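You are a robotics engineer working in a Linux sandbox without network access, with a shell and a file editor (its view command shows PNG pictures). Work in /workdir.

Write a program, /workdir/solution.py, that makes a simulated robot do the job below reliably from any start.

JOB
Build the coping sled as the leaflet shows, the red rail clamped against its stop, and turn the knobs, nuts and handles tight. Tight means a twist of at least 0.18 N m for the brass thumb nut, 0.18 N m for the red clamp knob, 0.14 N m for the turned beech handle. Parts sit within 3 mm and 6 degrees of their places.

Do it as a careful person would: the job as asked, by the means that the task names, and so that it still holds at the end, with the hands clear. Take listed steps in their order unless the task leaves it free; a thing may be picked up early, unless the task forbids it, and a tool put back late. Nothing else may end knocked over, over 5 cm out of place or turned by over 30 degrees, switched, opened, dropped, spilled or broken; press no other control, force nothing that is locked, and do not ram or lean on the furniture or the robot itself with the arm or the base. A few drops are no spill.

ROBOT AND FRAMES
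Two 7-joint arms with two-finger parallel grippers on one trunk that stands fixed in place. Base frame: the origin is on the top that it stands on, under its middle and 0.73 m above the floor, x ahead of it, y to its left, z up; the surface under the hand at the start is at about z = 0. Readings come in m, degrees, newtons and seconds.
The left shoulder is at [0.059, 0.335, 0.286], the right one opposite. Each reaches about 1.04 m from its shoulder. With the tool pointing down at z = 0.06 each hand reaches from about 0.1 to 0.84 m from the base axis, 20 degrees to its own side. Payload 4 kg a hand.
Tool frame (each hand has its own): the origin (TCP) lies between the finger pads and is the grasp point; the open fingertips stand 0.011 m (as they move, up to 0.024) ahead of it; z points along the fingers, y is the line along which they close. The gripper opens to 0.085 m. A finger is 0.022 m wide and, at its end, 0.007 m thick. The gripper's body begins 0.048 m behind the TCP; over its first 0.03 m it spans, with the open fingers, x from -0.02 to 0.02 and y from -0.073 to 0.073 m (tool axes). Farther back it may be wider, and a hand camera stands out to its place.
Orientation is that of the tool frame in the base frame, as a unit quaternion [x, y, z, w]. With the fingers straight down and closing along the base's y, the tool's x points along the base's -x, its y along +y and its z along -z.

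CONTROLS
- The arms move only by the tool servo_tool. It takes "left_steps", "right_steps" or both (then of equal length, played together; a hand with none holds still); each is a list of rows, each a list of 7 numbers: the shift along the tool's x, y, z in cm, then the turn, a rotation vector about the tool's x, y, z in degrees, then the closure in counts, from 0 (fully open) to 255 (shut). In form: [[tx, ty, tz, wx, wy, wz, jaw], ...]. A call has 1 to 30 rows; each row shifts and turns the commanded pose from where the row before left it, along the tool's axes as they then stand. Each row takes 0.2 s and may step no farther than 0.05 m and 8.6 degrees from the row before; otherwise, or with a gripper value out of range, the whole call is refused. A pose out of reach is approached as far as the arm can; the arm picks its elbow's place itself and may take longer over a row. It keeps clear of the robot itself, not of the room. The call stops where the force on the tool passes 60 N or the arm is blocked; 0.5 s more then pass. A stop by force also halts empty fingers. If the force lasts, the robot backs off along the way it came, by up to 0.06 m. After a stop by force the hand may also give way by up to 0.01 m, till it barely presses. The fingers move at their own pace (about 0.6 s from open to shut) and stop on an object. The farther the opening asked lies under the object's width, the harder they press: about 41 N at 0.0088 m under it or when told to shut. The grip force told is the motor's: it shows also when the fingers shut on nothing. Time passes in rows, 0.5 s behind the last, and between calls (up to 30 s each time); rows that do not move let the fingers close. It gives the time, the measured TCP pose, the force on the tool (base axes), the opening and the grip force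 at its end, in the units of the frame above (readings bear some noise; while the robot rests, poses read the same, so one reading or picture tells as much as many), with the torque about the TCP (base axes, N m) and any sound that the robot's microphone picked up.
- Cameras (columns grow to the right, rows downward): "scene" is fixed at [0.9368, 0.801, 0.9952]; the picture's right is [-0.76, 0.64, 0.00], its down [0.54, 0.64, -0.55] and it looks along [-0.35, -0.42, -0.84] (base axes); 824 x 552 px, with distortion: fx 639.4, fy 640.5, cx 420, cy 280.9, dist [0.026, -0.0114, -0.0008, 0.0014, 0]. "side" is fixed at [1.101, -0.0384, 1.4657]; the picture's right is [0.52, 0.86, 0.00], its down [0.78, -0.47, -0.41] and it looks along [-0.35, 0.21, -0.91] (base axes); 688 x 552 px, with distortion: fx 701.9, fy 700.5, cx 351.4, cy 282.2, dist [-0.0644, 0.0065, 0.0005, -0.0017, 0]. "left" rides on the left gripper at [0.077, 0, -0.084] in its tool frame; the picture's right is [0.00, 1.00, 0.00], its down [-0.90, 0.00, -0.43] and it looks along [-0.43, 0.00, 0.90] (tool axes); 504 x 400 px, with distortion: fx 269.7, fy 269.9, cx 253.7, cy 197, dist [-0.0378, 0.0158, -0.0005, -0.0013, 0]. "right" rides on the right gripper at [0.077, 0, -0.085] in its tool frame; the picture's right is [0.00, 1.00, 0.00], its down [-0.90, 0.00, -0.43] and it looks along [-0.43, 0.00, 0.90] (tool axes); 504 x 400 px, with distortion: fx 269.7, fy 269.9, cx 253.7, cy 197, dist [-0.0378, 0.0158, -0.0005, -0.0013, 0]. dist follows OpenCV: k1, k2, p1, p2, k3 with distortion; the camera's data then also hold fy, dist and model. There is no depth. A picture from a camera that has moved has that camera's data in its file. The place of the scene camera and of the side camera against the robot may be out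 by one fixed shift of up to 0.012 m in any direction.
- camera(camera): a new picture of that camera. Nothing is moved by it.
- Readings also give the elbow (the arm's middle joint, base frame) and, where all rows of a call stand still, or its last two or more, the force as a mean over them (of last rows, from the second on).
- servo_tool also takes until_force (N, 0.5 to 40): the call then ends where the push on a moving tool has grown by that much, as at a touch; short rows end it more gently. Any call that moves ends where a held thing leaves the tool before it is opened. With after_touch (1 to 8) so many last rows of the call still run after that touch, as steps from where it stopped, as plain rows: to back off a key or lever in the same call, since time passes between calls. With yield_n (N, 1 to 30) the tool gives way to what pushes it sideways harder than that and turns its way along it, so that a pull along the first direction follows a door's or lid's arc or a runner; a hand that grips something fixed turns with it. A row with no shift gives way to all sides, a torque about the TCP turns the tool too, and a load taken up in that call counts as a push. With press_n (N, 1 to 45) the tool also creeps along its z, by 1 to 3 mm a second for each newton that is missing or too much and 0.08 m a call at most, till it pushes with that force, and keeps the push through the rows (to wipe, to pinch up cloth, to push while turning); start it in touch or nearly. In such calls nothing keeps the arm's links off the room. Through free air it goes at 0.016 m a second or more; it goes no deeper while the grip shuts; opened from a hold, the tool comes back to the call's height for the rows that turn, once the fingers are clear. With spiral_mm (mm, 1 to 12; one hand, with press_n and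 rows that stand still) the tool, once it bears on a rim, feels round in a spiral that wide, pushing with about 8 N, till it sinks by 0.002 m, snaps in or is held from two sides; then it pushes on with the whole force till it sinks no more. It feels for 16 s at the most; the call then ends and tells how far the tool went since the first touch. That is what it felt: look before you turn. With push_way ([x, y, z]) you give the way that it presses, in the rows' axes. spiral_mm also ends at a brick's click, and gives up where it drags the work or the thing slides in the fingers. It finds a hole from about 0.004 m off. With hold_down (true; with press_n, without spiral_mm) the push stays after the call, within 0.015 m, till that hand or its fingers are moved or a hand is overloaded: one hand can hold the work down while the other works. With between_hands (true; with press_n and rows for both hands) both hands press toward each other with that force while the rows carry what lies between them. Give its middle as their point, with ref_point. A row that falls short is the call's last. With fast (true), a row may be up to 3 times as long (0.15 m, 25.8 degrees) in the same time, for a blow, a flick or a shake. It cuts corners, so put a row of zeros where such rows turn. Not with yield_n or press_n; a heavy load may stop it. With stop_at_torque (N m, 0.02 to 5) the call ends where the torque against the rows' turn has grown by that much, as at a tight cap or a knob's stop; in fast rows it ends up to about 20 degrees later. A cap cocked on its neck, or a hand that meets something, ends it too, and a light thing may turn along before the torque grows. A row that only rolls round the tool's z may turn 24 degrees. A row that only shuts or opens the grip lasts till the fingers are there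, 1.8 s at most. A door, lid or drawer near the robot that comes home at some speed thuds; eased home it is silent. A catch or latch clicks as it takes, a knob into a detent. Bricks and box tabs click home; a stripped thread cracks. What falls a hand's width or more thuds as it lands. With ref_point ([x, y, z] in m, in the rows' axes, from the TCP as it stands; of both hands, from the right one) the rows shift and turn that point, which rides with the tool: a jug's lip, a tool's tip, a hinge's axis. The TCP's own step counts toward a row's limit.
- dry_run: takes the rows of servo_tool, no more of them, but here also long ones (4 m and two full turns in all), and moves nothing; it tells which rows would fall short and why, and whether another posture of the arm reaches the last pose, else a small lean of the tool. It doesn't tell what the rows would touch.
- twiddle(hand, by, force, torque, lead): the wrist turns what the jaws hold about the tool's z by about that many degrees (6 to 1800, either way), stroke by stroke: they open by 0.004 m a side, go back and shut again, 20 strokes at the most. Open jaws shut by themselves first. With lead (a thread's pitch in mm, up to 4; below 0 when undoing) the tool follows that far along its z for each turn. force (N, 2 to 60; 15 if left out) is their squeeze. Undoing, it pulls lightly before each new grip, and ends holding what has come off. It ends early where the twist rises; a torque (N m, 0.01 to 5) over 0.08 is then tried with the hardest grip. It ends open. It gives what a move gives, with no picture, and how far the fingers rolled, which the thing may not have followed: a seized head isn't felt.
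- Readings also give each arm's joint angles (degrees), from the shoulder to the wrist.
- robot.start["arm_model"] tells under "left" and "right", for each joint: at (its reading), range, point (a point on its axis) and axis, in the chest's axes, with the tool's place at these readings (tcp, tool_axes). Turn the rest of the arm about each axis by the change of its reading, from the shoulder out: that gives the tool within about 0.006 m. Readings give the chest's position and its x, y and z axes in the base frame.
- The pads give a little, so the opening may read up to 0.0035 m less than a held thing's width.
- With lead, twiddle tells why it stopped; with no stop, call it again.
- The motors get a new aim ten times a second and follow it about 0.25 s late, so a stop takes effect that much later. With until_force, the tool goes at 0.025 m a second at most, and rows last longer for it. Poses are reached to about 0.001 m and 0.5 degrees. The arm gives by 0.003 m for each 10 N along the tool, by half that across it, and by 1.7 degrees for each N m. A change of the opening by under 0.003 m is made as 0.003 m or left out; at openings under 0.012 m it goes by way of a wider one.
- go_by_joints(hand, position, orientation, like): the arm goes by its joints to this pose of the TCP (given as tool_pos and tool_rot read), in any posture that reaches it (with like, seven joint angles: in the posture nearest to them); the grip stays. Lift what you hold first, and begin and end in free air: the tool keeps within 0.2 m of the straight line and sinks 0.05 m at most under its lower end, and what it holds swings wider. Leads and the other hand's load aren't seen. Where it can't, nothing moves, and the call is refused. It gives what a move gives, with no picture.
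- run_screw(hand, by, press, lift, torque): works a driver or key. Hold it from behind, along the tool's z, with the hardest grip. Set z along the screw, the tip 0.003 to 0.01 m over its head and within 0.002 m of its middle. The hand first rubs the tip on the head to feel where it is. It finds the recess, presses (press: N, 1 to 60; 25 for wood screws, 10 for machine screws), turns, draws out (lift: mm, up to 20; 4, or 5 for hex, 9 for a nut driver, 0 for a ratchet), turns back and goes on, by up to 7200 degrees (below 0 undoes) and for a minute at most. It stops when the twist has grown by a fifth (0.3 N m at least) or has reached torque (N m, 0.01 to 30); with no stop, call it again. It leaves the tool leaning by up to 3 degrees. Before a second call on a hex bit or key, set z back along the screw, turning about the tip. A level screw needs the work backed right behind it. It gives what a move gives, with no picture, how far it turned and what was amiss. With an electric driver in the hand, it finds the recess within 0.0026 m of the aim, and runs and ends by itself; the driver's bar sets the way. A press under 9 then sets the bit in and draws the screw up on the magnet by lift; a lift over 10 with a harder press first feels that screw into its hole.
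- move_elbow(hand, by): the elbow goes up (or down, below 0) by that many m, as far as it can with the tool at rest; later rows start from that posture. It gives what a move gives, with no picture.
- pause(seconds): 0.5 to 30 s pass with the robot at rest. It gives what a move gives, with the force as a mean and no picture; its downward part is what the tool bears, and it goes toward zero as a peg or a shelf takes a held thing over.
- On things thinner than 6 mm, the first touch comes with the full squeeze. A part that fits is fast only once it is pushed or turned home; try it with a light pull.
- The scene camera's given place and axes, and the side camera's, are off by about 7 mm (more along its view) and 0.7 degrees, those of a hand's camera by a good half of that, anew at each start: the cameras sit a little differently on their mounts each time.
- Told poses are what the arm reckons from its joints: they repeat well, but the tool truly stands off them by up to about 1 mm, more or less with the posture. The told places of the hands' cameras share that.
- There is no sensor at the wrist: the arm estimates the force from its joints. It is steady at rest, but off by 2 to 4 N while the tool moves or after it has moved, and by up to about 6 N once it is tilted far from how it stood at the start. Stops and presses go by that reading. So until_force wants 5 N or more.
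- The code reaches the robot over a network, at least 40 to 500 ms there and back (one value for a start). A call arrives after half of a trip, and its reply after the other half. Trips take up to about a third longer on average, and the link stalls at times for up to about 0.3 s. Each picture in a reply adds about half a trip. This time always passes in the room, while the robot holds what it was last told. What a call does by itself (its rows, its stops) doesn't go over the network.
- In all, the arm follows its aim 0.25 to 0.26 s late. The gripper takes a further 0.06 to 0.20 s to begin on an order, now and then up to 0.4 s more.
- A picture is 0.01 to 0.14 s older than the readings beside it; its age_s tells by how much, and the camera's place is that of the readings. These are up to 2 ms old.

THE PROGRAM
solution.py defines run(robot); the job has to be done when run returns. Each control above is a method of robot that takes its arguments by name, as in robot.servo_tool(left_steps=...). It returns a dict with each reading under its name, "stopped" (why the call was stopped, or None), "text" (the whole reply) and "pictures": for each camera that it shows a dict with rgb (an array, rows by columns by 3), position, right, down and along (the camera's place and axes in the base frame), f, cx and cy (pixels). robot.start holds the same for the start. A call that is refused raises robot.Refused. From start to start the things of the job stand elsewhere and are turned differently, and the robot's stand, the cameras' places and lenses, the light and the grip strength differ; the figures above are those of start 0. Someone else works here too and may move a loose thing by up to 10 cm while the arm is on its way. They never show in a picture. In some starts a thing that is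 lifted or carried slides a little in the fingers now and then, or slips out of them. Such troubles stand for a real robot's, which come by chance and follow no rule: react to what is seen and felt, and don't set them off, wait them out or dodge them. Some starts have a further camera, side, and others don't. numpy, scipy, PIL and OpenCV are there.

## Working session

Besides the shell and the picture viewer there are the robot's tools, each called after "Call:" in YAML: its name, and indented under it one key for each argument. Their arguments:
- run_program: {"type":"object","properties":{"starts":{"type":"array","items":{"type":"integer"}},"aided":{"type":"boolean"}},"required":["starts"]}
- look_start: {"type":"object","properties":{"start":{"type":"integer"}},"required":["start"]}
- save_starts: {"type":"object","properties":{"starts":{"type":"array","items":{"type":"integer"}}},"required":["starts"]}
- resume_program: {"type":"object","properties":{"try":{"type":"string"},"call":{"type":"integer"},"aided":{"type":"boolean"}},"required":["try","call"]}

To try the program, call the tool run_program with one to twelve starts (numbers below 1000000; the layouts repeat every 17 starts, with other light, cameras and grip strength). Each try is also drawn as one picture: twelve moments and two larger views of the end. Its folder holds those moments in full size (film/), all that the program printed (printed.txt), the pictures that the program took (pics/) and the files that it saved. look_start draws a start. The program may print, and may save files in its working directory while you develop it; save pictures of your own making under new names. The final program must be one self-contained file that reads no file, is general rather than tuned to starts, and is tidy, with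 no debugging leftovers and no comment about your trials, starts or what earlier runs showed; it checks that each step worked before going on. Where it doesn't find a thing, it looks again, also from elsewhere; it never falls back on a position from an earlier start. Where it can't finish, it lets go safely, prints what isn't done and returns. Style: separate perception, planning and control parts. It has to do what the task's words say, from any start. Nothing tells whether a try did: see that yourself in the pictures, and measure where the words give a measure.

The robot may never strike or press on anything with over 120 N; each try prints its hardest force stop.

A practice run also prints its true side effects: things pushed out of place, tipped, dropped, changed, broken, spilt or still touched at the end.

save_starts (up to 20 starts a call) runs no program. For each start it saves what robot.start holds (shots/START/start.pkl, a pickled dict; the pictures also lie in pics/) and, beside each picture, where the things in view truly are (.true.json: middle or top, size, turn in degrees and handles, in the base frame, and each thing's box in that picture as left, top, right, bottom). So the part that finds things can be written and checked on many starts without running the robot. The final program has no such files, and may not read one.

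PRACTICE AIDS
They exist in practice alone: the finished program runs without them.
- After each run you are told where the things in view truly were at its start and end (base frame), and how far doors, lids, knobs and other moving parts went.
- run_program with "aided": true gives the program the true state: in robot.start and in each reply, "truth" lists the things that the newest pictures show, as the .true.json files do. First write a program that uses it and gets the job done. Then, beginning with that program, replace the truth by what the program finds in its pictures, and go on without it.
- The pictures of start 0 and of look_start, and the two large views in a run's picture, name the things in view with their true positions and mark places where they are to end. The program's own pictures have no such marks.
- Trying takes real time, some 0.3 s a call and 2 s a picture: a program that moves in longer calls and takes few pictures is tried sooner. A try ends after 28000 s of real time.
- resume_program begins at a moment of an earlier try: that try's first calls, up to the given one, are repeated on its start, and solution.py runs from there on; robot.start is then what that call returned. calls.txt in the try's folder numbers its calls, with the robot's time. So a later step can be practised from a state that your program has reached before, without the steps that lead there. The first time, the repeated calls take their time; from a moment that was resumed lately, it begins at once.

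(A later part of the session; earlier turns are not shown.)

Call:
run_program:
  starts: [0,2,3,4]

```text
start 0: the program ran to its end; ended at 1726 s after 1008 calls; force stops 0; side effects: none; picture: runs/013_start0/film.png
truly, at the start (base frame, m): sled base middle [0.565, 0.226, 0.037], turned 176.0 degrees; amber visor middle [0.563, -0.251, 0.023], turned -174.0 degrees; red trial rail middle [0.491, -0.182, 0.02], turned 96.0 degrees; pine backer block middle [0.64, -0.154, 0.02], turned -88.0 degrees; clamp bar middle [0.514, 0.393, 0.015], turned 16.0 degrees; walnut fence block middle [0.656, -0.012, 0.014], turned 167.0 degrees; yellow locking peg middle [0.451, -0.077, 0.032], turned -86.0 degrees; black collar middle [0.687, 0.384, 0.014], turned 89.0 degrees; visor pillar middle [0.424, 0.548, 0.029], turned -170.0 degrees; nylon washer middle [0.688, 0.444, 0.02], turned 89.0 degrees; walnut fence block middle [0.541, -0.088, 0.015], turned 96.0 degrees; yellow locking peg middle [0.55, -0.041, 0.031], turned 175.0 degrees; black collar middle [0.426, 0.392, 0.014], turned 80.0 degrees; visor pillar middle [0.707, 0.629, 0.008], turned 1.0 degrees; nylon washer middle [0.628, 0.445, 0.02], turned 89.0 degrees; brass thumb nut middle [0.627, 0.482, 0.017], turned -5.0 degrees
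truly, at the end (base frame, m): sled base middle [0.569, 0.232, 0.037], turned 165.0 degrees; amber visor middle [0.551, 0.168, 0.057], turned -15.0 degrees; red trial rail middle [0.568, 0.226, 0.024], turned -15.0 degrees; pine backer block middle [0.52, 0.2, 0.024], turned -15.0 degrees; clamp bar middle [0.575, 0.251, 0.041], turned -15.0 degrees; walnut fence block middle [0.617, 0.261, 0.019], turned 165.0 degrees; yellow locking peg middle [0.515, 0.18, 0.027], turned -110.0 degrees; black collar middle [0.612, 0.241, 0.03], turned 74.0 degrees; visor pillar middle [0.663, 0.138, 0.033], turned 140.0 degrees; nylon washer middle [0.663, 0.138, 0.063], turned 68.0 degrees; walnut fence block middle [0.543, 0.281, 0.019], turned -15.0 degrees; yellow locking peg middle [0.526, 0.221, 0.027], turned 176.0 degrees; black collar middle [0.537, 0.261, 0.03], turned 23.0 degrees; visor pillar middle [0.44, 0.198, 0.033], turned -68.0 degrees; nylon washer middle [0.441, 0.198, 0.063], turned 7.0 degrees; brass thumb nut middle [0.44, 0.198, 0.074], turned -64.0 degrees
Looking again: the fence slipped out.
Looking again: the handle isn't where it was.

start 2: the program ran to its end; ended at 1379 s after 880 calls; force stops 0; side effects: none; picture: runs/013_start2/film.png
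truly, at the start (base frame, m): sled base middle [0.547, 0.17, 0.037], turned 172.0 degrees; amber visor middle [0.547, -0.238, 0.023], turned 177.0 degrees; red trial rail middle [0.487, -0.158, 0.02], turned 87.0 degrees; pine backer block middle [0.693, -0.137, 0.02], turned 116.0 degrees; clamp bar middle [0.443, 0.365, 0.015], turned 5.0 degrees; walnut fence block middle [0.689, -0.043, 0.015], turned -4.0 degrees; yellow locking peg middle [0.486, -0.084, 0.031], turned -34.0 degrees; black collar middle [0.6, 0.375, 0.014], turned -48.0 degrees; visor pillar middle [0.558, 0.411, 0.029], turned -172.0 degrees; nylon washer middle [0.663, 0.455, 0.02], turned 92.0 degrees; walnut fence block middle [0.409, -0.046, 0.015], turned 172.0 degrees; yellow locking peg middle [0.601, -0.119, 0.031], turned 91.0 degrees; black collar middle [0.715, 0.451, 0.005], turned 3.0 degrees; visor pillar middle [0.554, 0.521, 0.029], turned -107.0 degrees; nylon washer middle [0.603, 0.453, 0.02], turned 92.0 degrees; brass thumb nut middle [0.661, 0.515, 0.017], turned 92.0 degrees
truly, at the end (base frame, m): sled base middle [0.571, 0.174, 0.037], turned 165.0 degrees; amber visor middle [0.554, 0.111, 0.057], turned 165.0 degrees; red trial rail middle [0.57, 0.168, 0.024], turned -15.0 degrees; pine backer block middle [0.523, 0.142, 0.024], turned 165.0 degrees; clamp bar middle [0.577, 0.194, 0.041], turned -15.0 degrees; walnut fence block middle [0.545, 0.224, 0.019], turned -15.0 degrees; yellow locking peg middle [0.528, 0.162, 0.027], turned -23.0 degrees; black collar middle [0.614, 0.184, 0.03], turned -128.0 degrees; visor pillar middle [0.665, 0.081, 0.033], turned 163.0 degrees; nylon washer middle [0.443, 0.139, 0.064], turned 45.0 degrees; walnut fence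 block middle [0.619, 0.204, 0.019], turned 165.0 degrees; yellow locking peg middle [0.518, 0.122, 0.027], turned 66.0 degrees; black collar middle [0.539, 0.203, 0.03], turned -23.0 degrees; visor pillar middle [0.443, 0.14, 0.033], turned -164.0 degrees; nylon washer middle [0.666, 0.081, 0.063], turned 67.0 degrees; brass thumb nut middle [0.666, 0.081, 0.074], turned -43.0 degrees
Looking again: the pillar isn't where it was.
Looking again: the nut slipped out.

start 3: the program ran to its end; ended at 2486 s after 1288 calls; force stops 0; side effects: none; picture: runs/013_start3/film.png
truly, at the start (base frame, m): sled base middle [0.57, 0.19, 0.037], turned -16.0 degrees; amber visor middle [0.571, -0.243, 0.023], turned -178.0 degrees; red trial rail middle [0.503, -0.169, 0.02], turned 92.0 degrees; pine backer block middle [0.667, -0.162, 0.02], turned 92.0 degrees; clamp bar middle [0.451, 0.379, 0.015], turned -179.0 degrees; walnut fence block middle [0.677, -0.01, 0.012], turned -86.0 degrees; yellow locking peg middle [0.402, -0.065, 0.022], turned -174.0 degrees; black collar middle [0.496, 0.451, 0.014], turned -49.0 degrees; visor pillar middle [0.409, 0.417, 0.029], turned 136.0 degrees; nylon washer middle [0.656, 0.444, 0.02], turned 91.0 degrees; walnut fence block middle [0.545, -0.054, 0.015], turned -160.0 degrees; yellow locking peg middle [0.593, 0.064, 0.007], turned -178.0 degrees; black collar middle [0.555, 0.415, 0.014], turned 172.0 degrees; visor pillar middle [0.447, 0.42, 0.029], turned -31.0 degrees; nylon washer middle [0.596, 0.444, 0.02], turned 91.0 degrees; brass thumb nut middle [0.663, 0.49, 0.017], turned 135.0 degrees
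truly, at the end (base frame, m): sled base middle [0.534, 0.231, 0.042], turned 28.0 degrees; amber visor middle [0.504, 0.288, 0.064], turned 28.0 degrees; red trial rail middle [0.531, 0.236, 0.029], turned -152.0 degrees; pine backer block middle [0.549, 0.287, 0.031], turned 28.0 degrees; clamp bar middle [0.544, 0.213, 0.045], turned -152.0 degrees; walnut fence block middle [0.588, 0.213, 0.023], turned 28.0 degrees; yellow locking peg middle [0.558, 0.268, 0.033], turned -89.0 degrees; black collar middle [0.51, 0.196, 0.034], turned -31.0 degrees; visor pillar middle [0.402, 0.234, 0.038], turned 115.0 degrees; nylon washer middle [0.402, 0.233, 0.069], turned 69.0 degrees; walnut fence block middle [0.52, 0.176, 0.022], turned -152.0 degrees; yellow locking peg middle [0.538, 0.305, 0.034], turned 18.0 degrees; black collar middle [0.578, 0.231, 0.035], turned 139.0 degrees; visor pillar middle [0.605, 0.343, 0.042], turned 22.0 degrees; nylon washer middle [0.58, 0.458, 0.012], turned 42.0 degrees; brass thumb nut middle [0.605, 0.342, 0.083], turned 167.0 degrees
Looking again: the knob came off its stud.
Looking again: the pillar isn't where it was.
Looking again: the washer isn't where it was.
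Looking again: the handle isn't where it was.
Looking again: the handle isn't where it was.
Looking again: the handle slipped out.
Looking again: the handle isn't where it was.

start 4: the program ran to its end; ended at 772 s after 510 calls; force stops 0; side effects: none; picture: runs/013_start4/film.png
truly, at the start (base frame, m): sled base middle [0.49, 0.174, 0.037], turned 93.0 degrees; amber visor middle [0.546, -0.215, 0.023], turned 180.0 degrees; red trial rail middle [0.481, -0.138, 0.02], turned 90.0 degrees; pine backer block middle [0.656, -0.158, 0.02], turned -89.0 degrees; clamp bar middle [0.464, 0.411, 0.015], turned -167.0 degrees; walnut fence block middle [0.692, -0.084, 0.015], turned 70.0 degrees; yellow locking peg middle [0.479, -0.062, 0.031], turned -8.0 degrees; black collar middle [0.548, 0.519, 0.014], turned -97.0 degrees; visor pillar middle [0.416, 0.509, 0.029], turned 30.0 degrees; nylon washer middle [0.677, 0.48, 0.02], turned 86.0 degrees; walnut fence block middle [0.542, -0.05, 0.015], turned 90.0 degrees; yellow locking peg middle [0.683, 0.003, 0.031], turned -165.0 degrees; black collar middle [0.575, 0.423, 0.014], turned -129.0 degrees; visor pillar middle [0.417, 0.559, 0.029], turned 145.0 degrees; nylon washer middle [0.617, 0.484, 0.02], turned 86.0 degrees; brass thumb nut middle [0.697, 0.54, 0.017], turned 69.0 degrees
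truly, at the end (base frame, m): sled base middle [0.395, 0.155, 0.037], turned 78.0 degrees; amber visor middle [0.548, -0.226, 0.023], turned -178.0 degrees; red trial rail middle [0.472, 0.14, 0.034], turned 77.0 degrees; pine backer block middle [0.361, 0.202, 0.024], turned -101.0 degrees; clamp bar middle [0.414, 0.151, 0.046], turned 78.0 degrees; walnut fence block middle [0.443, 0.185, 0.019], turned 77.0 degrees; yellow locking peg middle [0.381, 0.198, 0.027], turned -45.0 degrees; black collar middle [0.423, 0.189, 0.03], turned -18.0 degrees; visor pillar middle [0.416, 0.509, 0.029], turned 30.0 degrees; nylon washer middle [0.677, 0.48, 0.02], turned 86.0 degrees; walnut fence block middle [0.427, 0.109, 0.019], turned 78.0 degrees; yellow locking peg middle [0.341, 0.207, 0.027], turned -146.0 degrees; black collar middle [0.407, 0.114, 0.03], turned 136.0 degrees; visor pillar middle [0.417, 0.559, 0.029], turned 145.0 degrees; nylon washer middle [0.617, 0.484, 0.02], turned 86.0 degrees; brass thumb nut middle [0.697, 0.54, 0.017], turned 69.0 degrees
Looking again: the knob came off its stud.
Looking again: the knob came off its stud.
```

```bash
cd /workdir; grep -v "^   fly\|^   w[0-9]\|^   aim\|^   stroke\|>>\|gripped" runs/013_start0/log.txt | cut -c1-170 | sed -n '1,200p'
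```

```text
STEP 0 fence clock 49.5 real 151 cpu 46
  t=50 move fence [ 0.657 -0.011  0.014] tilt 10 sc 0.79 left c0.7 tilts 10/0 w40 gaps 8/4 drop 0 -> place
   in: above 0.6 (depth -1.0 travel 43.4) side [0.1 0.1] F [ 0.1 -0.2  3. ]
   placed fence ok=True seen True 0.78 off [-0.1  0.2  0. ] tilt 0.4 yaw 0.2
STEP 1 fence clock 114.7 real 210 cpu 49
  t=115 move fence [ 0.541 -0.087  0.014] tilt 0 sc 0.82 left c0.8 tilts 0/0 w40 gaps 8/4 drop 0 -> place
   looked round [ 0.517 -0.09   0.12 ] missing {}
  t=143 move fence [ 0.514 -0.091  0.014] tilt 0 sc 0.85 left c0.7 tilts 0/0 w40 gaps 8/4 drop 0 -> place
   in: above -0.1 (depth -1.0 travel 43.4) side [ 0.4 -0.2] F [ 0.5 -1.2  4.1]
   placed fence ok=True seen True 0.74 off [-0.2  0.2 -0.5] tilt 0.1 yaw 0.0
STEP 2 backer clock 182.3 real 282 cpu 54
  t=182 move backer [ 0.641 -0.153  0.019] tilt 0 sc 0.59 right c0.3 tilts 15/15 w36 gaps 8/4 drop 0 -> place
   in: above -0.4 (depth -1.0 travel 0) side [ 0.1 -0.3] F [-0.1  1.6  0.3]
   placed backer ok=True seen True 0.79 off [ 0.4  0.2 -0.5] tilt 0.1 yaw -0.4
STEP 3 rail clock 218.1 real 327 cpu 56
  t=218 move rail [ 0.491 -0.181  0.019] tilt 0 sc 0.86 left c1.3 tilts 0/0 w36 gaps 8/4 drop 0 -> place
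   in: above 1.0 (depth -1.0 travel 12) side [ 0.3 -0.4] F [0.8 0.7 1.9]
   placed rail ok=True seen True 0.84 off [ 0.  -0.7  0.9] tilt 0.2 yaw -0.1
STEP 4 peg clock 259.4 real 381 cpu 59
  t=259 move peg [ 0.55 -0.04  0.03] tilt 0 sc 0.62 left c0.2 tilts 0/0 w15 gaps 8/4 drop 1 -> place
   in: above 1.9 (depth 1.4 travel 30.2) side [0.2 0.6] F [ 1.9 -1.1  1.3]
   placed peg ok=True seen True 0.64 off [ 0.   0.1 -0. ] tilt 0.3 yaw -15.1
STEP 5 peg clock 290.5 real 420 cpu 60
  t=290 move peg [ 0.451 -0.076  0.031] tilt 5 sc 0.58 left c0.4 tilts 5/0 w15 gaps 8/4 drop 0 -> place
  t=295 move peg [ 0.452 -0.076  0.03 ] tilt 0 sc 0.50 left c0.4 tilts 0/0 w15 gaps 8/4 drop 2 -> place
   stop: stopped in row 6 (left hand): the force on the tool changed by as much as was asked; the c [-0.1 -0.4  2. ] [ 0.02  0.17 -0.05]
   in: above 29.0 (depth 2.4 travel 30.2) side [0.9 0.4] F [-0.1  0.6  6.6]
   stop: stopped in row 5 (left hand): the force on the tool changed by as much as was asked; the c [ 0.6 -0.2  2.7] [0.01 0.26 0.07]
   stop: stopped in row 4 (left hand): the force on the tool changed by as much as was asked; the c [ 0.1 -0.2  2.4] [0.07 0.23 0.05]
   in: above 29.1 (depth 2.4 travel 30.2) side [0.5 0.1] F [ 0.1 -0.2  2.4]
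   stop: stopped in row 6 (left hand): the force on the tool changed by as much as was asked; the c [ 0.7 -1.   2. ] [ 0.07  0.23 -0.02]
   stop: stopped in row 2 (left hand): the force on the tool changed by as much as was asked; the c [ 0.2 -0.7  1.2] [ 0.07  0.32 -0.12]
   in: above 6.7 (depth 2.4 travel 30.2) side [ 0.6 -0.3] F [ 0.2 -0.7  1.2]
   stop: stopped in row 4 (left hand): the force on the tool changed by as much as was asked; the c [ 0.  -0.7  2.8] [ 0.29  0.03 -0.2 ]
   stop: stopped in row 4 (left hand): the force on the tool changed by as much as was asked; the c [ 0.  -0.6  2.7] [ 0.32 -0.04 -0.16]
   in: above 7.3 (depth 2.4 travel 30.2) side [-0.8  0.2] F [ 0.  -0.6  2.7]
   stop: stopped in row 5 (left hand): the force on the tool changed by as much as was asked; the c [ 0.1 -1.   3.2] [-0.03  0.09 -0.05]
   stop: stopped in row 3 (left hand): the force on the tool changed by as much as was asked; the c [ 0.2 -1.   2.9] [ 0.03  0.07 -0.06]
   in: above 7.2 (depth 2.4 travel 30.2) side [-0.2 -0.6] F [ 0.2 -1.   2.9]
   stop: stopped in row 6 (left hand): the force on the tool changed by as much as was asked; the c [ 1.7 -2.1  0.7] [ 0.03  0.22 -0.11]
   stop: stopped in row 3 (left hand): the force on the tool changed by as much as was asked; the c [ 1.3 -0.9  0.9] [-0.1   0.19 -0.08]
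   in: above 6.9 (depth 2.4 travel 30.2) side [0.6 0.5] F [ 1.3 -0.9  0.9]
   stop: stopped in row 5 (left hand): the force on the tool changed by as much as was asked; the c [-0.3  0.   2. ] [ 0.19  0.01 -0.22]
   in: above 2.9 (depth 2.4 travel 30.2) side [ 2.3 -0.9] F [ 1.8 -1.3  1.4]
   placed peg ok=True seen True 0.60 off [-0.1  0.2  0.2] tilt 0.3 yaw -15.1
STEP 6 collar clock 372.9 real 559 cpu 64
  t=373 move collar [0.687 0.386 0.013] tilt 0 sc 0.74 left c0.6 tilts 0/0 w20 gaps 8/4 drop 0 -> place
   in: above -0.0 (depth -1.0 travel 31.4) side [ 0.4 -0.2] F [ 0.8 -0.5  4. ]
   placed collar ok=True seen True 0.53 off [-0.6 -0.1 -0.2] tilt 0.0 yaw -0.2
STEP 7 collar clock 405.4 real 601 cpu 67
  t=405 move collar [0.426 0.393 0.013] tilt 0 sc 0.76 left c0.5 tilts 0/0 w20 gaps 8/4 drop 0 -> place
   in: above 0.5 (depth -1.0 travel 31.4) side [0.2 0.1] F [0.5 0.7 6.1]
   placed collar ok=True seen True 0.56 off [-0.8  0.1 -0.1] tilt 0.0 yaw -29.7
STEP 8 bar clock 437.6 real 647 cpu 69
  t=438 move bar [0.514 0.394 0.014] tilt 0 sc 0.88 left c0.6 tilts 0/0 w26 gaps 8/4 drop 0 -> place
   in: above -0.5 (depth -1.0 travel 21.4) side [ 0.4 -0. ] F [ 0.2 -1.6  1.2]
   placed bar ok=True seen True 0.85 off [ 0.5  0.4 -0.7] tilt 0.0 yaw 0.3
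STEP 9 knob clock 468.2 real 686 cpu 71
  t=468 move knob [0.663 0.556 0.022] tilt 0 sc 0.70 left c0.1 tilts 0/0 w37 gaps 8/4 drop 0 -> place
   in: above 7.0 (depth 6.9 travel 9.4) side [ 0.1 -0.2] F [ 1.2 -0.6  3.1]
   stop: stopped in row 15 (left hand): the torque grew by the amount asked; the commanded pose is  [2.  0.3 0.1] [ 0.02  0.47 -0.09]
   top up Tz 0.21 F [-0.2  0.   1.9]
   top up Tz 0.27 F [-0.3 -1.4  2.8]
   top up Tz 0.27 F [ 2.8 -2.3  1.8]
   top up Tz 0.33 F [-0.1 -0.2  0.9]
   top up Tz 0.41 F [0.5 0.1 0.7]
   tight 0.41 after 8 strokes above -2.8
   placed knob ok=True seen False 0.28 off [-1.  -1.  -0.3] tilt 0.1 yaw 46.6
STEP 10 knob clock 667.6 real 1074 cpu 73
  t=668 move knob [0.534 0.568 0.022] tilt 0 sc 0.74 left c0.1 tilts 0/0 w37 gaps 8/4 drop 0 -> place
   looked round [ 0.565  0.226 -0.   ] missing {}
   in: above 7.3 (depth 6.9 travel 9.4) side [-0.  -0.1] F [-0.8  1.2  1.6]
   stop: stopped in row 13 (left hand): the torque grew by the amount asked; the commanded pose is  [ 0.8 -2.3  0.1] [-0.16  0.04 -0.36]
   top up Tz 0.43 F [1.  0.8 5.3]
   tight 0.43 after 8 strokes above 1.9
   placed knob ok=True seen False 0.19 off [1.8 2.5 0.2] tilt 0.2 yaw 51.4
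STEP 11 pillar clock 841.9 real 1359 cpu 76
  t=842 move pillar [0.424 0.549 0.028] tilt 0 sc 0.61 left c0.1 tilts 0/0 w18 gaps 8/4 drop 0 -> place
   in: above -0.0 (depth -1.0 travel 61.4) side [ 0.5 -0.6] F [0.7 0.1 1. ]
   placed pillar ok=True seen True 0.60 off [-0.7 -0.1  0.1] tilt 0.1 yaw -0.3
STEP 12 pillar clock 876.6 real 1408 cpu 77
  t=877 move pillar [0.707 0.63  0.009] tilt 89 sc 0.44 left c2.0 tilts 44/45 w18 gaps 8/4 drop 0 -> place
   stop: stopped in row 6 (left hand): the force on the tool changed by as much as was asked; the c [-0.8  0.7  4.2] [ 0.43  0.01 -0.18]
   stop: stopped in row 3 (left hand): the force on the tool changed by as much as was asked; the c [-0.2  1.2  3.6] [ 0.28  0.02 -0.14]
   in: above 60.5 (depth -1.0 travel 61.4) side [0.4 1.2] F [-0.2  1.2  3.6]
   in: above 1.1 (depth -1.0 travel 61.4) side [-0.7  0.3] F [0.  2.9 9.9]
   placed pillar ok=True seen True 0.53 off [ 0.9 -0.8  0.6] tilt 0.3 yaw -75.4
STEP 13 visor clock 920.2 real 1467 cpu 79
  t=920 move visor [ 0.564 -0.251  0.022] tilt 0 sc 0.77 right c0.4 tilts 15/15 w48 gaps 8/4 drop 0 -> place
   looked round [ 0.568  0.231 -0.   ] missing {}
   in: above 20.2 (depth -1.0 travel 21.4) side [0.4 0.3] F [-1.  -0.3  5.6]
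   in: above 0.5 (depth -1.0 travel 21.4) side [ 0.1 -0. ] F [ 2.2 -2.9  2.8]
   placed visor ok=True seen True 0.77 off [ 0.5 -0.1  0.4] tilt 0.3 yaw 0.4
STEP 14 washer clock 964.9 real 1529 cpu 81
  t=965 move washer [0.688 0.446 0.02 ] tilt 0 sc 0.81 left c0.2 tilts 0/0 w20 gaps 8/4 drop 2 -> place
   in: above 2.1 (depth 2.2 travel 13.4) side [-0.1 -0.7] F [ 0.7 -0.8  1.7]
   placed washer ok=True seen True 0.73 off [-0.2  0.  -0. ] tilt 0.1 yaw 0.1
STEP 15 washer clock 1001.0 real 1570 cpu 83
  t=1001 move washer [0.628 0.446 0.02 ] tilt 0 sc 0.84 left c0.3 tilts 0/0 w20 gaps 8/4 drop 3 -> place
   stop: stopped in row 5 (left hand): the force on the tool changed by as much as was asked; the c [ 0.2 -1.7  3.6] [ 0.24  0.35 -0.06]
   in: above 3.4 (depth 3.4 travel 13.4) side [-0.2  0.2] F [ 1.5 -0.2  1.4]
   placed washer ok=True seen True 0.71 off [-0.1 -0.3  0. ] tilt 0.0 yaw 0.1
STEP 16 nut clock 1032.4 real 1611 cpu 84
  t=1032 move nut [0.549 0.5   0.017] tilt 0 sc 0.82 left c0.1 tilts 0/0 w26 gaps 8/4 drop 0 -> place
   in: above 5.8 (depth 5.9 travel 8.4) side [-0.6 -0.1] F [ 0.3 -1.8 -0.1]
   stop: stopped in row 12 (left hand): the torque grew by the amount asked; the commanded pose is  [1.6 0.2 2.4] [-0.06  0.23 -0.34]
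   top up Tz 0.13 F [ 1.  -1.5  1.6]
   top up Tz 0.21 F [-0.3 -1.   2.4]
   top up Tz 0.39 F [ 1.5 -0.9  0.5]
   tight 0.39 after 8 strokes above -2.9
   placed nut ok=True seen True 0.72 off [-1.1  0.1  0.7] tilt 0.0 yaw -52.9
STEP 17 nut clock 1223.9 real 2150 cpu 86
  t=1224 move nut [0.627 0.483 0.017] tilt 0 sc 0.72 left c0.1 tilts 0/0 w26 gaps 8/4 drop 0 -> place
   stop: stopped in row 5 (left hand): the force on the tool changed by as much as was asked; the c [-0.6  0.3 -1.2] [ 0.21 -0.08  0.03]
   in: above 5.6 (depth 5.9 travel 8.4) side [-0.5  1.1] F [-0.6  0.3 -1.2]
   stop: stopped in row 14 (left hand): the torque grew by the amount asked; the commanded pose is  [-0.7 -1.6  1.8] [ 0.23  0.22 -0.08]
   top up Tz 0.09 F [ 0.  -0.3  1. ]
   top up Tz 0.09 F [ 0.3 -0.6  1.5]
   top up Tz 0.31 F [ 0.3 -0.8  1.1]
   top up Tz 0.41 F [ 0. -1.  2.]
   tight 0.41 after 8 strokes above -0.8
   placed nut ok=True seen True 0.75 off [0.1 0.8 1.1] tilt 0.1 yaw 55.2
STEP 18 handle clock 1401.4 real 2622 cpu 87
  t=1401 move handle [0.464 0.453 0.025] tilt 89 sc 0.77 left c4.0 tilts 44/45 w32 gaps 8/4 drop 0 -> rest 0 [0.528 0.551 0.046]
   looked round [0.464 0.453 0.025] missing {}
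  t=1421 move handle [0.47  0.455 0.025] tilt 87 sc 0.84 left c3.8 tilts 42/45 w32 gaps 8/4 drop 0 -> rest 0 [0.528 0.551 0.046]
   stop: stopped in row 4 (left hand): the force on the tool changed by as much as was asked; the c [-1.3  1.3  3. ] [ 0.19  0.03 -0.01]
   stop: stopped in row 3 (left hand): the force on the tool changed by as much as was asked; the c [-0.9  1.3  2.9] [ 0.05  0.03 -0.09]
  t=1453 move handle [0.528 0.55  0.046] tilt 0 sc 0.51 left c0.1 tilts 0/0 w32 gaps 8/4 drop 0 -> place
   in: above 8.8 (depth 8.9 travel 11.4) side [-0.1 -0. ] F [ 1.3 -0.4  0.8]
   stop: stopped in row 10 (left hand): the torque grew by the amount asked; the commanded pose is  [ 0.7 -1.5  1.8] [-0.06  0.06 -0.34]
   top up Tz 0.13 F [ 0.2 -1.3  2.7]
   top up Tz 0.15 F [ 1.  -0.2  1.9]
   top up Tz 0.49 F [0.3 0.3 2.1]
   tight 0.49 after 5 strokes above 4.8
   placed handle ok=False seen True 0.62 off [-0.7  0.   0.9] tilt 0.1 yaw -2.7
STEP 19 handle clock 1562.6 real 2929 cpu 94
  t=1563 move handle [0.404 0.718 0.017] tilt 87 sc 0.70 left c4.3 tilts 27/60 w32 gaps 8/4 drop 0 -> rest 0 [0.544 0.663 0.038]
  t=1595 move handle [0.545 0.664 0.038] tilt 0 sc 0.64 left c0.1 tilts 0/0 w32 gaps 8/4 drop 0 -> place
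   in: above 8.1 (depth 8.9 travel 11.4) side [-0.6  0.5] F [0.8 2.1 1. ]
   stop: stopped in row 11 (left hand): the torque grew by the amount asked; the commanded pose is  [1.7 1.  0.3] [ 0.03  0.19 -0.3 ]
   top up Tz 0.36 F [ 1.  -0.2  0.2]
   top up Tz 0.23 F [0.8 0.7 0.8]
   top up Tz 0.32 F [ 0.  -0.4  0.6]
   top up Tz 0.37 F [1.3 1.4 0.2]
   top up Tz 0.35 F [1.4 1.4 0.9]
   stop: stopped in row 2 (left hand): the torque grew by the amount asked; the commanded pose is n [-1.4 -1.6  1.7] [ 0.09  0.2  -0.28]
   top up Tz 0.27 F [-1.5 -1.1  3.4]
   top up Tz 0.22 F [-1.9 -0.2  3.3]
   top up Tz 0.17 F [-0.4  1.2  2.1]
   top up Tz 0.17 F [-0.4 -0.6  1.3]
   top up Tz 0.45 F [-0.6 -0.3  1.9]
   tight 0.45 after 6 strokes above 3.9
   placed handle ok=False seen True 0.55 off [0.4 0.2 0.8] tilt 0.2 yaw -38.5
```

View /workdir/runs/013_start0/film.png

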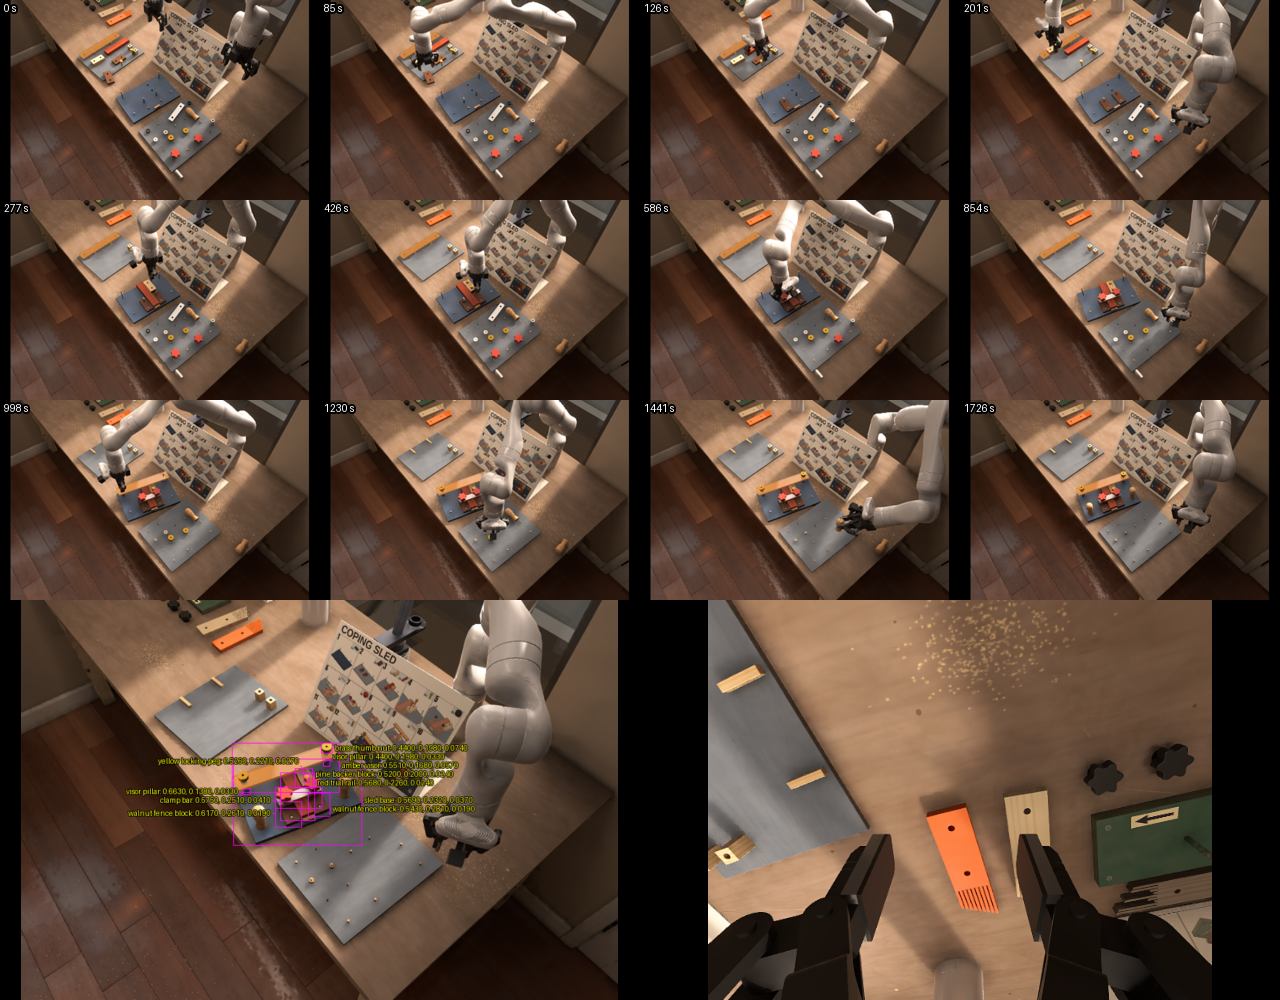

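```bash
cd /workdir; awk '/STEP 9 /,/STEP 11 /' runs/013_start0/log.txt | grep -v "^   fly\|aim" | cut -c1-190; echo; awk '/STEP 16 /,/STEP 17 /' runs/013_start0/log.txt | grep "stroke\|w0" | cut -c1-190;  awk '/STEP 18 /,/STEP 19 /' runs/013_start0/log.txt | grep "stroke" | cut -c1-190; grep -h ">>" runs/013_start*/log.txt | cut -c1-100 | sed 's/[0-9]\+/N/g' | sort | uniq -c | sort -rn | head -20
```

```text
STEP 9 knob clock 468.2 real 686 cpu 71
  t=468 move knob [0.663 0.556 0.022] tilt 0 sc 0.70 left c0.1 tilts 0/0 w37 gaps 8/4 drop 0 -> place
   >> left joints allow a turn about the tool's z of: [170.0, -220.0]
   w049 base 0.64 [ 0.1 -0.3 -0. ] [ 0.  0. -0.] slack [-0.5  0.7  0.5] | knob 0.65 [-0.3 -0.  -0. ] [ 0.1 -0.9  0.1]
   >> left joints allow a turn about the tool's z of: [170.0, -220.0]
   >> left joints allow a turn about the tool's z of: [180.0, -220.0]
   >> left joints allow a turn about the tool's z of: [180.0, -220.0]
   >> left joints allow a turn about the tool's z of: [180.0, -220.0]
   >> left joints allow a turn about the tool's z of: [180.0, -220.0]
   >> left joints allow a turn about the tool's z of: [180.0, -220.0]
   gripped w 38.1/37.1 F 40.7 off [0.4 0.  0.3]
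   >> left joints allow a turn about the tool's z of: [170.0, -220.0]
   >> left joints allow a turn about the tool's z of: [250.0, -180.0]
   w050 base 0.73 [-0.3 -0.1 -0. ] [-0.  -0.   0.1] slack [-0.4  0.4  0.5] | held 0.60 [-0.2  0.   0. ] [ 0.   2.6 -0.1]
   >> left joints allow a turn about the tool's z of: [250.0, -180.0]
   >> left joints allow a turn about the tool's z of: [250.0, -180.0]
   w051 base 0.71 [-0.2 -0.3  0. ] [-0.  0.  0.] slack [-0.6  0.6  0.5] | held 0.60 [-0.2  0.  -0.1] [-0. -0.  0.]
   >> left joints allow a turn about the tool's z of: [250.0, -180.0]
   >> left joints allow a turn about the tool's z of: [250.0, -180.0]
   >> left joints allow a turn about the tool's z of: [250.0, -180.0]
   >> left joints allow a turn about the tool's z of: [250.0, -180.0]
   in: above 7.0 (depth 6.9 travel 9.4) side [ 0.1 -0.2] F [ 1.2 -0.6  3.1]
   >> left joints allow a turn about the tool's z of: [250.0, -180.0]
   >> left joints allow a turn about the tool's z of: [80.0, -350.0]
   stroke 0 170 above 7.0->6.2 side [0.9 0.4] F [ 0.7 -1.3  4.2] Tz -0.07 j7 97.9 w 0.0381
   >> left joints allow a turn about the tool's z of: [80.0, -350.0]
   >> left joints allow a turn about the tool's z of: [80.0, -350.0]
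   >> left joints allow a turn about the tool's z of: [320.0, -110.0]
   >> left hand out of reach, approached as far as the arm can: row 1
   >> left joints allow a turn about the tool's z of: [320.0, -110.0]
   >> left joints allow a turn about the tool's z of: [320.0, -110.0]
   >> left joints allow a turn about the tool's z of: [320.0, -110.0]
   >> left joints allow a turn about the tool's z of: [320.0, -110.0]
   >> left joints allow a turn about the tool's z of: [320.0, -110.0]
   >> left joints allow a turn about the tool's z of: [20.0, -360.0]
   stroke 1 300 above 7.2->4.8 side [1.3 0.3] F [ 2.  -1.3  2.9] Tz 0.06 j7 149.0 w 0.0381
   >> left joints allow a turn about the tool's z of: [20.0, -360.0]
   >> left joints allow a turn about the tool's z of: [20.0, -360.0]
   >> left joints allow a turn about the tool's z of: [320.0, -110.0]
   >> left joints allow a turn about the tool's z of: [320.0, -110.0]
   >> left joints allow a turn about the tool's z of: [320.0, -110.0]
   >> left joints allow a turn about the tool's z of: [320.0, -110.0]
   >> left joints allow a turn about the tool's z of: [320.0, -110.0]
   >> left joints allow a turn about the tool's z of: [320.0, -110.0]
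   >> left joints allow a turn about the tool's z of: [20.0, -360.0]
   stroke 2 300 above 4.1->2.9 side [1.4 1. ] F [ 1.  -0.9  2.3] Tz -0.06 j7 151.4 w 0.0381
   >> left joints allow a turn about the tool's z of: [20.0, -360.0]
   >> left joints allow a turn about the tool's z of: [20.0, -360.0]
   >> left joints allow a turn about the tool's z of: [320.0, -110.0]
   >> left joints allow a turn about the tool's z of: [320.0, -110.0]
   >> left joints allow a turn about the tool's z of: [320.0, -110.0]
   >> left joints allow a turn about the tool's z of: [320.0, -110.0]
   >> left joints allow a turn about the tool's z of: [320.0, -110.0]
   >> left joints allow a turn about the tool's z of: [320.0, -110.0]
   >> left joints allow a turn about the tool's z of: [20.0, -360.0]
   stroke 3 300 above 2.9->1.5 side [1.6 1.2] F [-3.7 -0.8  4. ] Tz -0.06 j7 152.0 w 0.0381
   >> left joints allow a turn about the tool's z of: [20.0, -360.0]
   >> left joints allow a turn about the tool's z of: [20.0, -360.0]
   >> left joints allow a turn about the tool's z of: [320.0, -110.0]
   >> left joints allow a turn about the tool's z of: [320.0, -110.0]
   >> left joints allow a turn about the tool's z of: [320.0, -110.0]
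   >> left joints allow a turn about the tool's z of: [320.0, -110.0]
   >> left joints allow a turn about the tool's z of: [320.0, -110.0]
   >> left joints allow a turn about the tool's z of: [320.0, -110.0]
   >> left joints allow a turn about the tool's z of: [170.0, -260.0]
   >> left joints allow a turn about the tool's z of: [20.0, -360.0]
   stroke 4 300 above 1.9->-0.1 side [2.5 1.3] F [-0.2  2.4  6. ] Tz -0.06 j7 175.0 w 0.0381
   >> left joints allow a turn about the tool's z of: [20.0, -360.0]
   >> left joints allow a turn about the tool's z of: [20.0, -360.0]
   >> left joints allow a turn about the tool's z of: [320.0, -110.0]
   >> left joints allow a turn about the tool's z of: [320.0, -110.0]
   >> left joints allow a turn about the tool's z of: [320.0, -110.0]
   >> left joints allow a turn about the tool's z of: [320.0, -110.0]
   >> left joints allow a turn about the tool's z of: [320.0, -110.0]
   >> left joints allow a turn about the tool's z of: [320.0, -110.0]
   >> left joints allow a turn about the tool's z of: [170.0, -260.0]
   >> left joints allow a turn about the tool's z of: [20.0, -360.0]
   stroke 5 300 above 0.1->-1.3 side [2.2 1.4] F [-0.9 -0.6  5.7] Tz -0.14 j7 174.1 w 0.0381
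   >> left joints allow a turn about the tool's z of: [20.0, -360.0]
   >> left joints allow a turn about the tool's z of: [20.0, -360.0]
   >> left joints allow a turn about the tool's z of: [320.0, -110.0]
   >> left joints allow a turn about the tool's z of: [320.0, -110.0]
   >> left joints allow a turn about the tool's z of: [320.0, -110.0]
   >> left joints allow a turn about the tool's z of: [320.0, -110.0]
   >> left joints allow a turn about the tool's z of: [320.0, -110.0]
   >> left joints allow a turn about the tool's z of: [320.0, -110.0]
   >> left joints allow a turn about the tool's z of: [170.0, -260.0]
   >> left joints allow a turn about the tool's z of: [20.0, -360.0]
   stroke 6 300 above -0.9->-2.6 side [3.1 1.8] F [ 2.1 -2.4  5.7] Tz 0.07 j7 174.0 w 0.0381
   >> left joints allow a turn about the tool's z of: [20.0, -360.0]
   >> left joints allow a turn about the tool's z of: [20.0, -360.0]
   >> left joints allow a turn about the tool's z of: [320.0, -110.0]
   >> left joints allow a turn about the tool's z of: [320.0, -110.0]
   >> left joints allow a turn about the tool's z of: [320.0, -110.0]
   >> left joints allow a turn about the tool's z of: [320.0, -110.0]
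   >> left joints allow a turn about the tool's z of: [320.0, -110.0]
   >> left joints allow a turn about the tool's z of: [320.0, -110.0]
   >> left joints allow a turn about the tool's z of: [170.0, -260.0]
   >> left joints allow a turn about the tool's z of: [100.0, -330.0] | stopped in row 15 (left hand): the torque grew by the amount asked; the commanded pose is now the measured one
   stop: stopped in row 15 (left hand): the torque grew by the amount asked; the commanded pose is  [2.  0.3 0.1] [ 0.02  0.47 -0.09]
   stroke 7 300 above -1.6->-2.8 side [3.9 3.2] F [2.  0.3 0.1] Tz -0.09 j7 135.3 w 0.0381
   >> left joints allow a turn about the tool's z of: [100.0, -330.0]
   top up Tz 0.21 F [-0.2  0.   1.9]
   >> left joints allow a turn about the tool's z of: [90.0, -340.0]
   top up Tz 0.27 F [-0.3 -1.4  2.8]
   >> left joints allow a turn about the tool's z of: [90.0, -340.0]
   top up Tz 0.27 F [ 2.8 -2.3  1.8]
   >> left joints allow a turn about the tool's z of: [90.0, -340.0]
   top up Tz 0.33 F [-0.1 -0.2  0.9]
   >> left joints allow a turn about the tool's z of: [80.0, -350.0]
   top up Tz 0.41 F [0.5 0.1 0.7]
   >> left joints allow a turn about the tool's z of: [80.0, -350.0]
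   tight 0.41 after 8 strokes above -2.8
   >> left joints allow a turn about the tool's z of: [80.0, -350.0]
   >> left joints allow a turn about the tool's z of: [80.0, -350.0]
   >> left joints allow a turn about the tool's z of: [80.0, -350.0]
   w052 base 0.18 [ 0.  -0.6 -0. ] [ 0.   0.  -0.4] slack [0.3 0.8 0. ] | knob 0.28 [ 1.3  0.1 -0.3] [-0.1  0.  -1. ]
   placed knob ok=True seen False 0.28 off [-1.  -1.  -0.3] tilt 0.1 yaw 46.6
STEP 10 knob clock 667.6 real 1074 cpu 73
  t=668 move knob [0.534 0.568 0.022] tilt 0 sc 0.74 left c0.1 tilts 0/0 w37 gaps 8/4 drop 0 -> place
   >> left joints allow a turn about the tool's z of: [240.0, -200.0]
   >> left hand out of reach, approached as far as the arm can: row 1
   w053 base 0.18 [-0. -0. -0.] [ 0. -0. -0.] slack [-0.4  0.7  0.1] | knob 0.66 [-0.4 -0.5 -0. ] [ 0.6 -0.7  0.2]
   >> left joints allow a turn about the tool's z of: [240.0, -200.0]
   >> left joints allow a turn about the tool's z of: [240.0, -200.0]
   >> left joints allow a turn about the tool's z of: [240.0, -200.0]
   >> left joints allow a turn about the tool's z of: [240.0, -200.0]
   >> left joints allow a turn about the tool's z of: [240.0, -200.0]
   >> left joints allow a turn about the tool's z of: [240.0, -200.0]
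   gripped w 38.1/37.1 F 41.1 off [-0.4 -0.5 -1. ]
   >> left joints allow a turn about the tool's z of: [240.0, -200.0]
   >> left joints allow a turn about the tool's z of: [260.0, -190.0]
   w054 base 0.10 [ 0.8  0.4 -0. ] [0.  0.  0.1] slack [-0.5  0.6  0.3] | held 0.65 [ 0. -0. -0.] [-0.   0.3 -0. ]
   >> left joints allow a turn about the tool's z of: [320.0, -120.0]
   >> left joints allow a turn about the tool's z of: [230.0, -210.0]
   >> left joints allow a turn about the tool's z of: [140.0, -290.0]
   looked round [ 0.565  0.226 -0.   ] missing {}
   >> left joints allow a turn about the tool's z of: [250.0, -200.0]
   w058 base 0.67 [-0.3 -0.3  0. ] [-0.   0.   0.2] slack [-0.5  0.6  0.4] | held 0.64 [ 0. -0. -0.] [-0.   0.3 -0. ]
   >> left joints allow a turn about the tool's z of: [250.0, -200.0]
   >> left joints allow a turn about the tool's z of: [250.0, -200.0]
   w059 base 0.70 [-0.2  0.1 -0. ] [ 0. -0. -0.] slack [-0.7  0.6  0.2] | held 0.62 [ 0.  0. -0.] [-0.   0.3 -0. ]
   >> left joints allow a turn about the tool's z of: [250.0, -200.0]
   >> left joints allow a turn about the tool's z of: [250.0, -200.0]
   >> left joints allow a turn about the tool's z of: [250.0, -200.0]
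   >> left joints allow a turn about the tool's z of: [250.0, -200.0]
   in: above 7.3 (depth 6.9 travel 9.4) side [-0.  -0.1] F [-0.8  1.2  1.6]
   >> left joints allow a turn about the tool's z of: [250.0, -200.0]
   >> left joints allow a turn about the tool's z of: [90.0, -360.0]
   stroke 0 163 above 7.3->7.2 side [0.7 0.5] F [-1.4  1.4  4.3] Tz -0.1 j7 91.1 w 0.0381
   >> left joints allow a turn about the tool's z of: [90.0, -360.0]
   >> left joints allow a turn about the tool's z of: [90.0, -360.0]
   >> left joints allow a turn about the tool's z of: [330.0, -130.0]
   >> left hand out of reach, approached as far as the arm can: row 1
   >> left joints allow a turn about the tool's z of: [330.0, -120.0]
   >> left joints allow a turn about the tool's z of: [330.0, -120.0]
   >> left joints allow a turn about the tool's z of: [330.0, -120.0]
   >> left joints allow a turn about the tool's z of: [330.0, -120.0]
   >> left joints allow a turn about the tool's z of: [330.0, -120.0]
   >> left joints allow a turn about the tool's z of: [40.0, -360.0]
   stroke 1 300 above 7.8->6.8 side [0.6 1.4] F [-1.8  0.5  5.1] Tz -0.13 j7 139.8 w 0.0381
   >> left joints allow a turn about the tool's z of: [40.0, -360.0]
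   >> left joints allow a turn about the tool's z of: [40.0, -360.0]
   >> left joints allow a turn about the tool's z of: [330.0, -130.0]
   >> left joints allow a turn about the tool's z of: [330.0, -130.0]
   >> left joints allow a turn about the tool's z of: [330.0, -130.0]
   >> left joints allow a turn about the tool's z of: [330.0, -130.0]
   >> left joints allow a turn about the tool's z of: [330.0, -130.0]
   >> left joints allow a turn about the tool's z of: [330.0, -130.0]
   >> left joints allow a turn about the tool's z of: [30.0, -360.0]
   stroke 2 300 above 7.0->6.1 side [1.2 0.9] F [-0.9  0.4  4.2] Tz -0.1 j7 144.8 w 0.0381
   >> left joints allow a turn about the tool's z of: [30.0, -360.0]
   >> left joints allow a turn about the tool's z of: [30.0, -360.0]
   >> left joints allow a turn about the tool's z of: [330.0, -130.0]
   >> left joints allow a turn about the tool's z of: [330.0, -130.0]
   >> left joints allow a turn about the tool's z of: [330.0, -130.0]
   >> left joints allow a turn about the tool's z of: [330.0, -130.0]
   >> left joints allow a turn about the tool's z of: [330.0, -130.0]
   >> left joints allow a turn about the tool's z of: [330.0, -130.0]
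   >> left joints allow a turn about the tool's z of: [30.0, -360.0]
   stroke 3 300 above 6.9->5.7 side [1.5 1.1] F [-4.5 -0.5  5.8] Tz -0.01 j7 142.9 w 0.0381
   >> left joints allow a turn about the tool's z of: [30.0, -360.0]
   >> left joints allow a turn about the tool's z of: [30.0, -360.0]
   >> left joints allow a turn about the tool's z of: [330.0, -130.0]
   >> left joints allow a turn about the tool's z of: [330.0, -130.0]
   >> left joints allow a turn about the tool's z of: [330.0, -130.0]
   >> left joints allow a turn about the tool's z of: [330.0, -130.0]
   >> left joints allow a turn about the tool's z of: [330.0, -130.0]
   >> left joints allow a turn about the tool's z of: [330.0, -130.0]
   >> left joints allow a turn about the tool's z of: [30.0, -360.0]
   stroke 4 300 above 6.0->5.2 side [1.7 1.3] F [-3.4  0.7  4.5] Tz -0.15 j7 142.4 w 0.0381
   >> left joints allow a turn about the tool's z of: [30.0, -360.0]
   >> left joints allow a turn about the tool's z of: [30.0, -360.0]
   >> left joints allow a turn about the tool's z of: [330.0, -130.0]
   >> left joints allow a turn about the tool's z of: [330.0, -130.0]
   >> left joints allow a turn about the tool's z of: [330.0, -130.0]
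   >> left joints allow a turn about the tool's z of: [330.0, -120.0]
   >> left joints allow a turn about the tool's z of: [330.0, -120.0]
   >> left joints allow a turn about the tool's z of: [330.0, -120.0]
   >> left joints allow a turn about the tool's z of: [30.0, -360.0]
   stroke 5 300 above 4.4->3.5 side [2.4 0.6] F [-3.4 -1.9  5.7] Tz -0.09 j7 144.6 w 0.0381
   >> left joints allow a turn about the tool's z of: [30.0, -360.0]
   >> left joints allow a turn about the tool's z of: [30.0, -360.0]
   >> left joints allow a turn about the tool's z of: [330.0, -120.0]
   >> left joints allow a turn about the tool's z of: [330.0, -130.0]
   >> left joints allow a turn about the tool's z of: [330.0, -130.0]
   >> left joints allow a turn about the tool's z of: [330.0, -130.0]
   >> left joints allow a turn about the tool's z of: [330.0, -130.0]
   >> left joints allow a turn about the tool's z of: [330.0, -130.0]
   >> left joints allow a turn about the tool's z of: [30.0, -360.0]
   stroke 6 300 above 3.3->2.6 side [2.7 0.6] F [-3.1 -0.1  5.4] Tz 0.01 j7 144.7 w 0.0381
   >> left joints allow a turn about the tool's z of: [30.0, -360.0]
   >> left joints allow a turn about the tool's z of: [30.0, -360.0]
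   >> left joints allow a turn about the tool's z of: [330.0, -130.0]
   >> left joints allow a turn about the tool's z of: [330.0, -130.0]
   >> left joints allow a turn about the tool's z of: [330.0, -130.0]
   >> left joints allow a turn about the tool's z of: [330.0, -130.0]
   >> left joints allow a turn about the tool's z of: [330.0, -130.0]
   >> left joints allow a turn about the tool's z of: [330.0, -130.0]
   >> left joints allow a turn about the tool's z of: [100.0, -350.0] | stopped in row 13 (left hand): the torque grew by the amount asked; the commanded pose is now the measured one
   stop: stopped in row 13 (left hand): the torque grew by the amount asked; the commanded pose is  [ 0.8 -2.3  0.1] [-0.16  0.04 -0.36]
   stroke 7 300 above 2.5->1.9 side [ 5.2 -1.8] F [ 0.8 -2.3  0.1] Tz -0.36 j7 103.1 w 0.0381
   >> left joints allow a turn about the tool's z of: [100.0, -360.0]
   top up Tz 0.43 F [1.  0.8 5.3]
   >> left joints allow a turn about the tool's z of: [100.0, -360.0]
   tight 0.43 after 8 strokes above 1.9
   >> left joints allow a turn about the tool's z of: [100.0, -360.0]
   >> left joints allow a turn about the tool's z of: [100.0, -360.0]
   >> left joints allow a turn about the tool's z of: [100.0, -360.0]
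   w060 base 0.23 [ 1.8 -1.   0. ] [ 0.   0.  -2.3] slack [0.4 0.9 0.2] | knob 0.19 [ 0.6 -1.7  0.2] [ 0.2 -0.  -3.1]
   placed knob ok=True seen False 0.19 off [1.8 2.5 0.2] tilt 0.2 yaw 51.4
STEP 11 pillar clock 841.9 real 1359 cpu 76

   w084 base 0.58 [-0.  -0.9  0. ] [ 0.  -0.  -0.2] slack [-0.6  0.2  0.5] | nut 0.73 [-0.5 -0.3  0. ] [-0.1  0.1 -0. ]
   w085 base 0.69 [-0.3  0.1 -0. ] [-0. -0.  0.] slack [-0.5  0.4  0.1] | held 0.74 [-0.   0.  -1.2] [-0.  -1.2 -0. ]
   w086 base 0.68 [-0.1  0.   0. ] [ 0. -0.  0.] slack [-0.6  0.4 -0.1] | held 0.71 [ 0. -0. -0.] [-0. -0. -0.]
   stroke 0 171 above 5.8->5.4 side [-0.3  0.5] F [-1.4  0.2  4.2] Tz 0.03 j7 111.0 w 0.0268
   stroke 1 300 above 5.3->4.1 side [-0.3  0.2] F [-0.5  2.2  6.3] Tz 0.04 j7 109.9 w 0.0264
   stroke 2 300 above 4.5->3.2 side [-0.2  0.5] F [-1.3  1.3  6.4] Tz 0.12 j7 110.8 w 0.026
   stroke 3 300 above 3.1->2.1 side [0.4 0.4] F [-1.5  0.6  4.5] Tz -0.02 j7 108.6 w 0.026
   stroke 4 300 above 2.4->1.2 side [0.3 0.5] F [-1.3  2.2  4.1] Tz 0.11 j7 108.9 w 0.026
   stroke 5 300 above 0.9->-0.4 side [0.8 0.6] F [-0.4  2.   9.5] Tz 0.07 j7 133.9 w 0.026
   stroke 6 300 above -1.0->-2.2 side [1.  0.5] F [-0.5  0.9  6.1] Tz 0.05 j7 137.8 w 0.026
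   stroke 7 300 above -2.3->-2.9 side [1.2 0.7] F [1.6 0.2 2.4] Tz -0.34 j7 57.3 w 0.026
   tight 0.39 after 8 strokes above -2.9
   w087 base 0.57 [-0.3  1.4 -0. ] [-0.   0.  -0.1] slack [-0.   1.3  0.5] | nut 0.72 [0.6 1.  0.7] [-0.  0. -0.]
   stroke 0 166 above 8.8->6.2 side [0.2 0.7] F [ 1.1 -0.5  1.5] Tz -0.2 j7 107.1 w 0.0312
   stroke 1 300 above 7.4->6.5 side [0.7 0.1] F [-0.2 -2.1  6.4] Tz 0.02 j7 101.7 w 0.0312
   stroke 2 300 above 7.3->6.2 side [1.4 0.6] F [-0.6  2.2  4. ] Tz -0.01 j7 104.8 w 0.0312
   stroke 3 300 above 5.8->5.0 side [1.8 1. ] F [-1.1  0.8  4.7] Tz -0.08 j7 104.4 w 0.0308
   stroke 4 300 above 5.0->4.8 side [0.8 1.3] F [ 0.7 -1.5  1.8] Tz -0.34 j7 -4.6 w 0.0312
   tight 0.49 after 5 strokes above 4.8
   2710    >> left joints allow a turn about the tool's z of: [N.N, -N.N]
    243    >> right joints allow a turn about the tool's z of: [N.N, -N.N]
    141    >> left joints allow a turn about the tool's z of: [N.N, -N.N] | stopped in row N (left hand)
     34    >> left hand out of reach, approached as far as the arm can: row N
     16    >> left joints allow a turn about the tool's z of: [N.N, -N.N] | stopped in row N (left hand
      6    >> left joints allow a turn about the tool's z of: [N.N, -N.N] | the left upper arm leant on s
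      5    >> left joints allow a turn about the tool's z of: [N.N, -N.N] | stopped in row N (left hand):
      3    >> right hand out of reach, approached as far as the arm can: row N
      2    >> left joints allow a turn about the tool's z of: [N.N, -N.N] | the left upper arm leant on 
```

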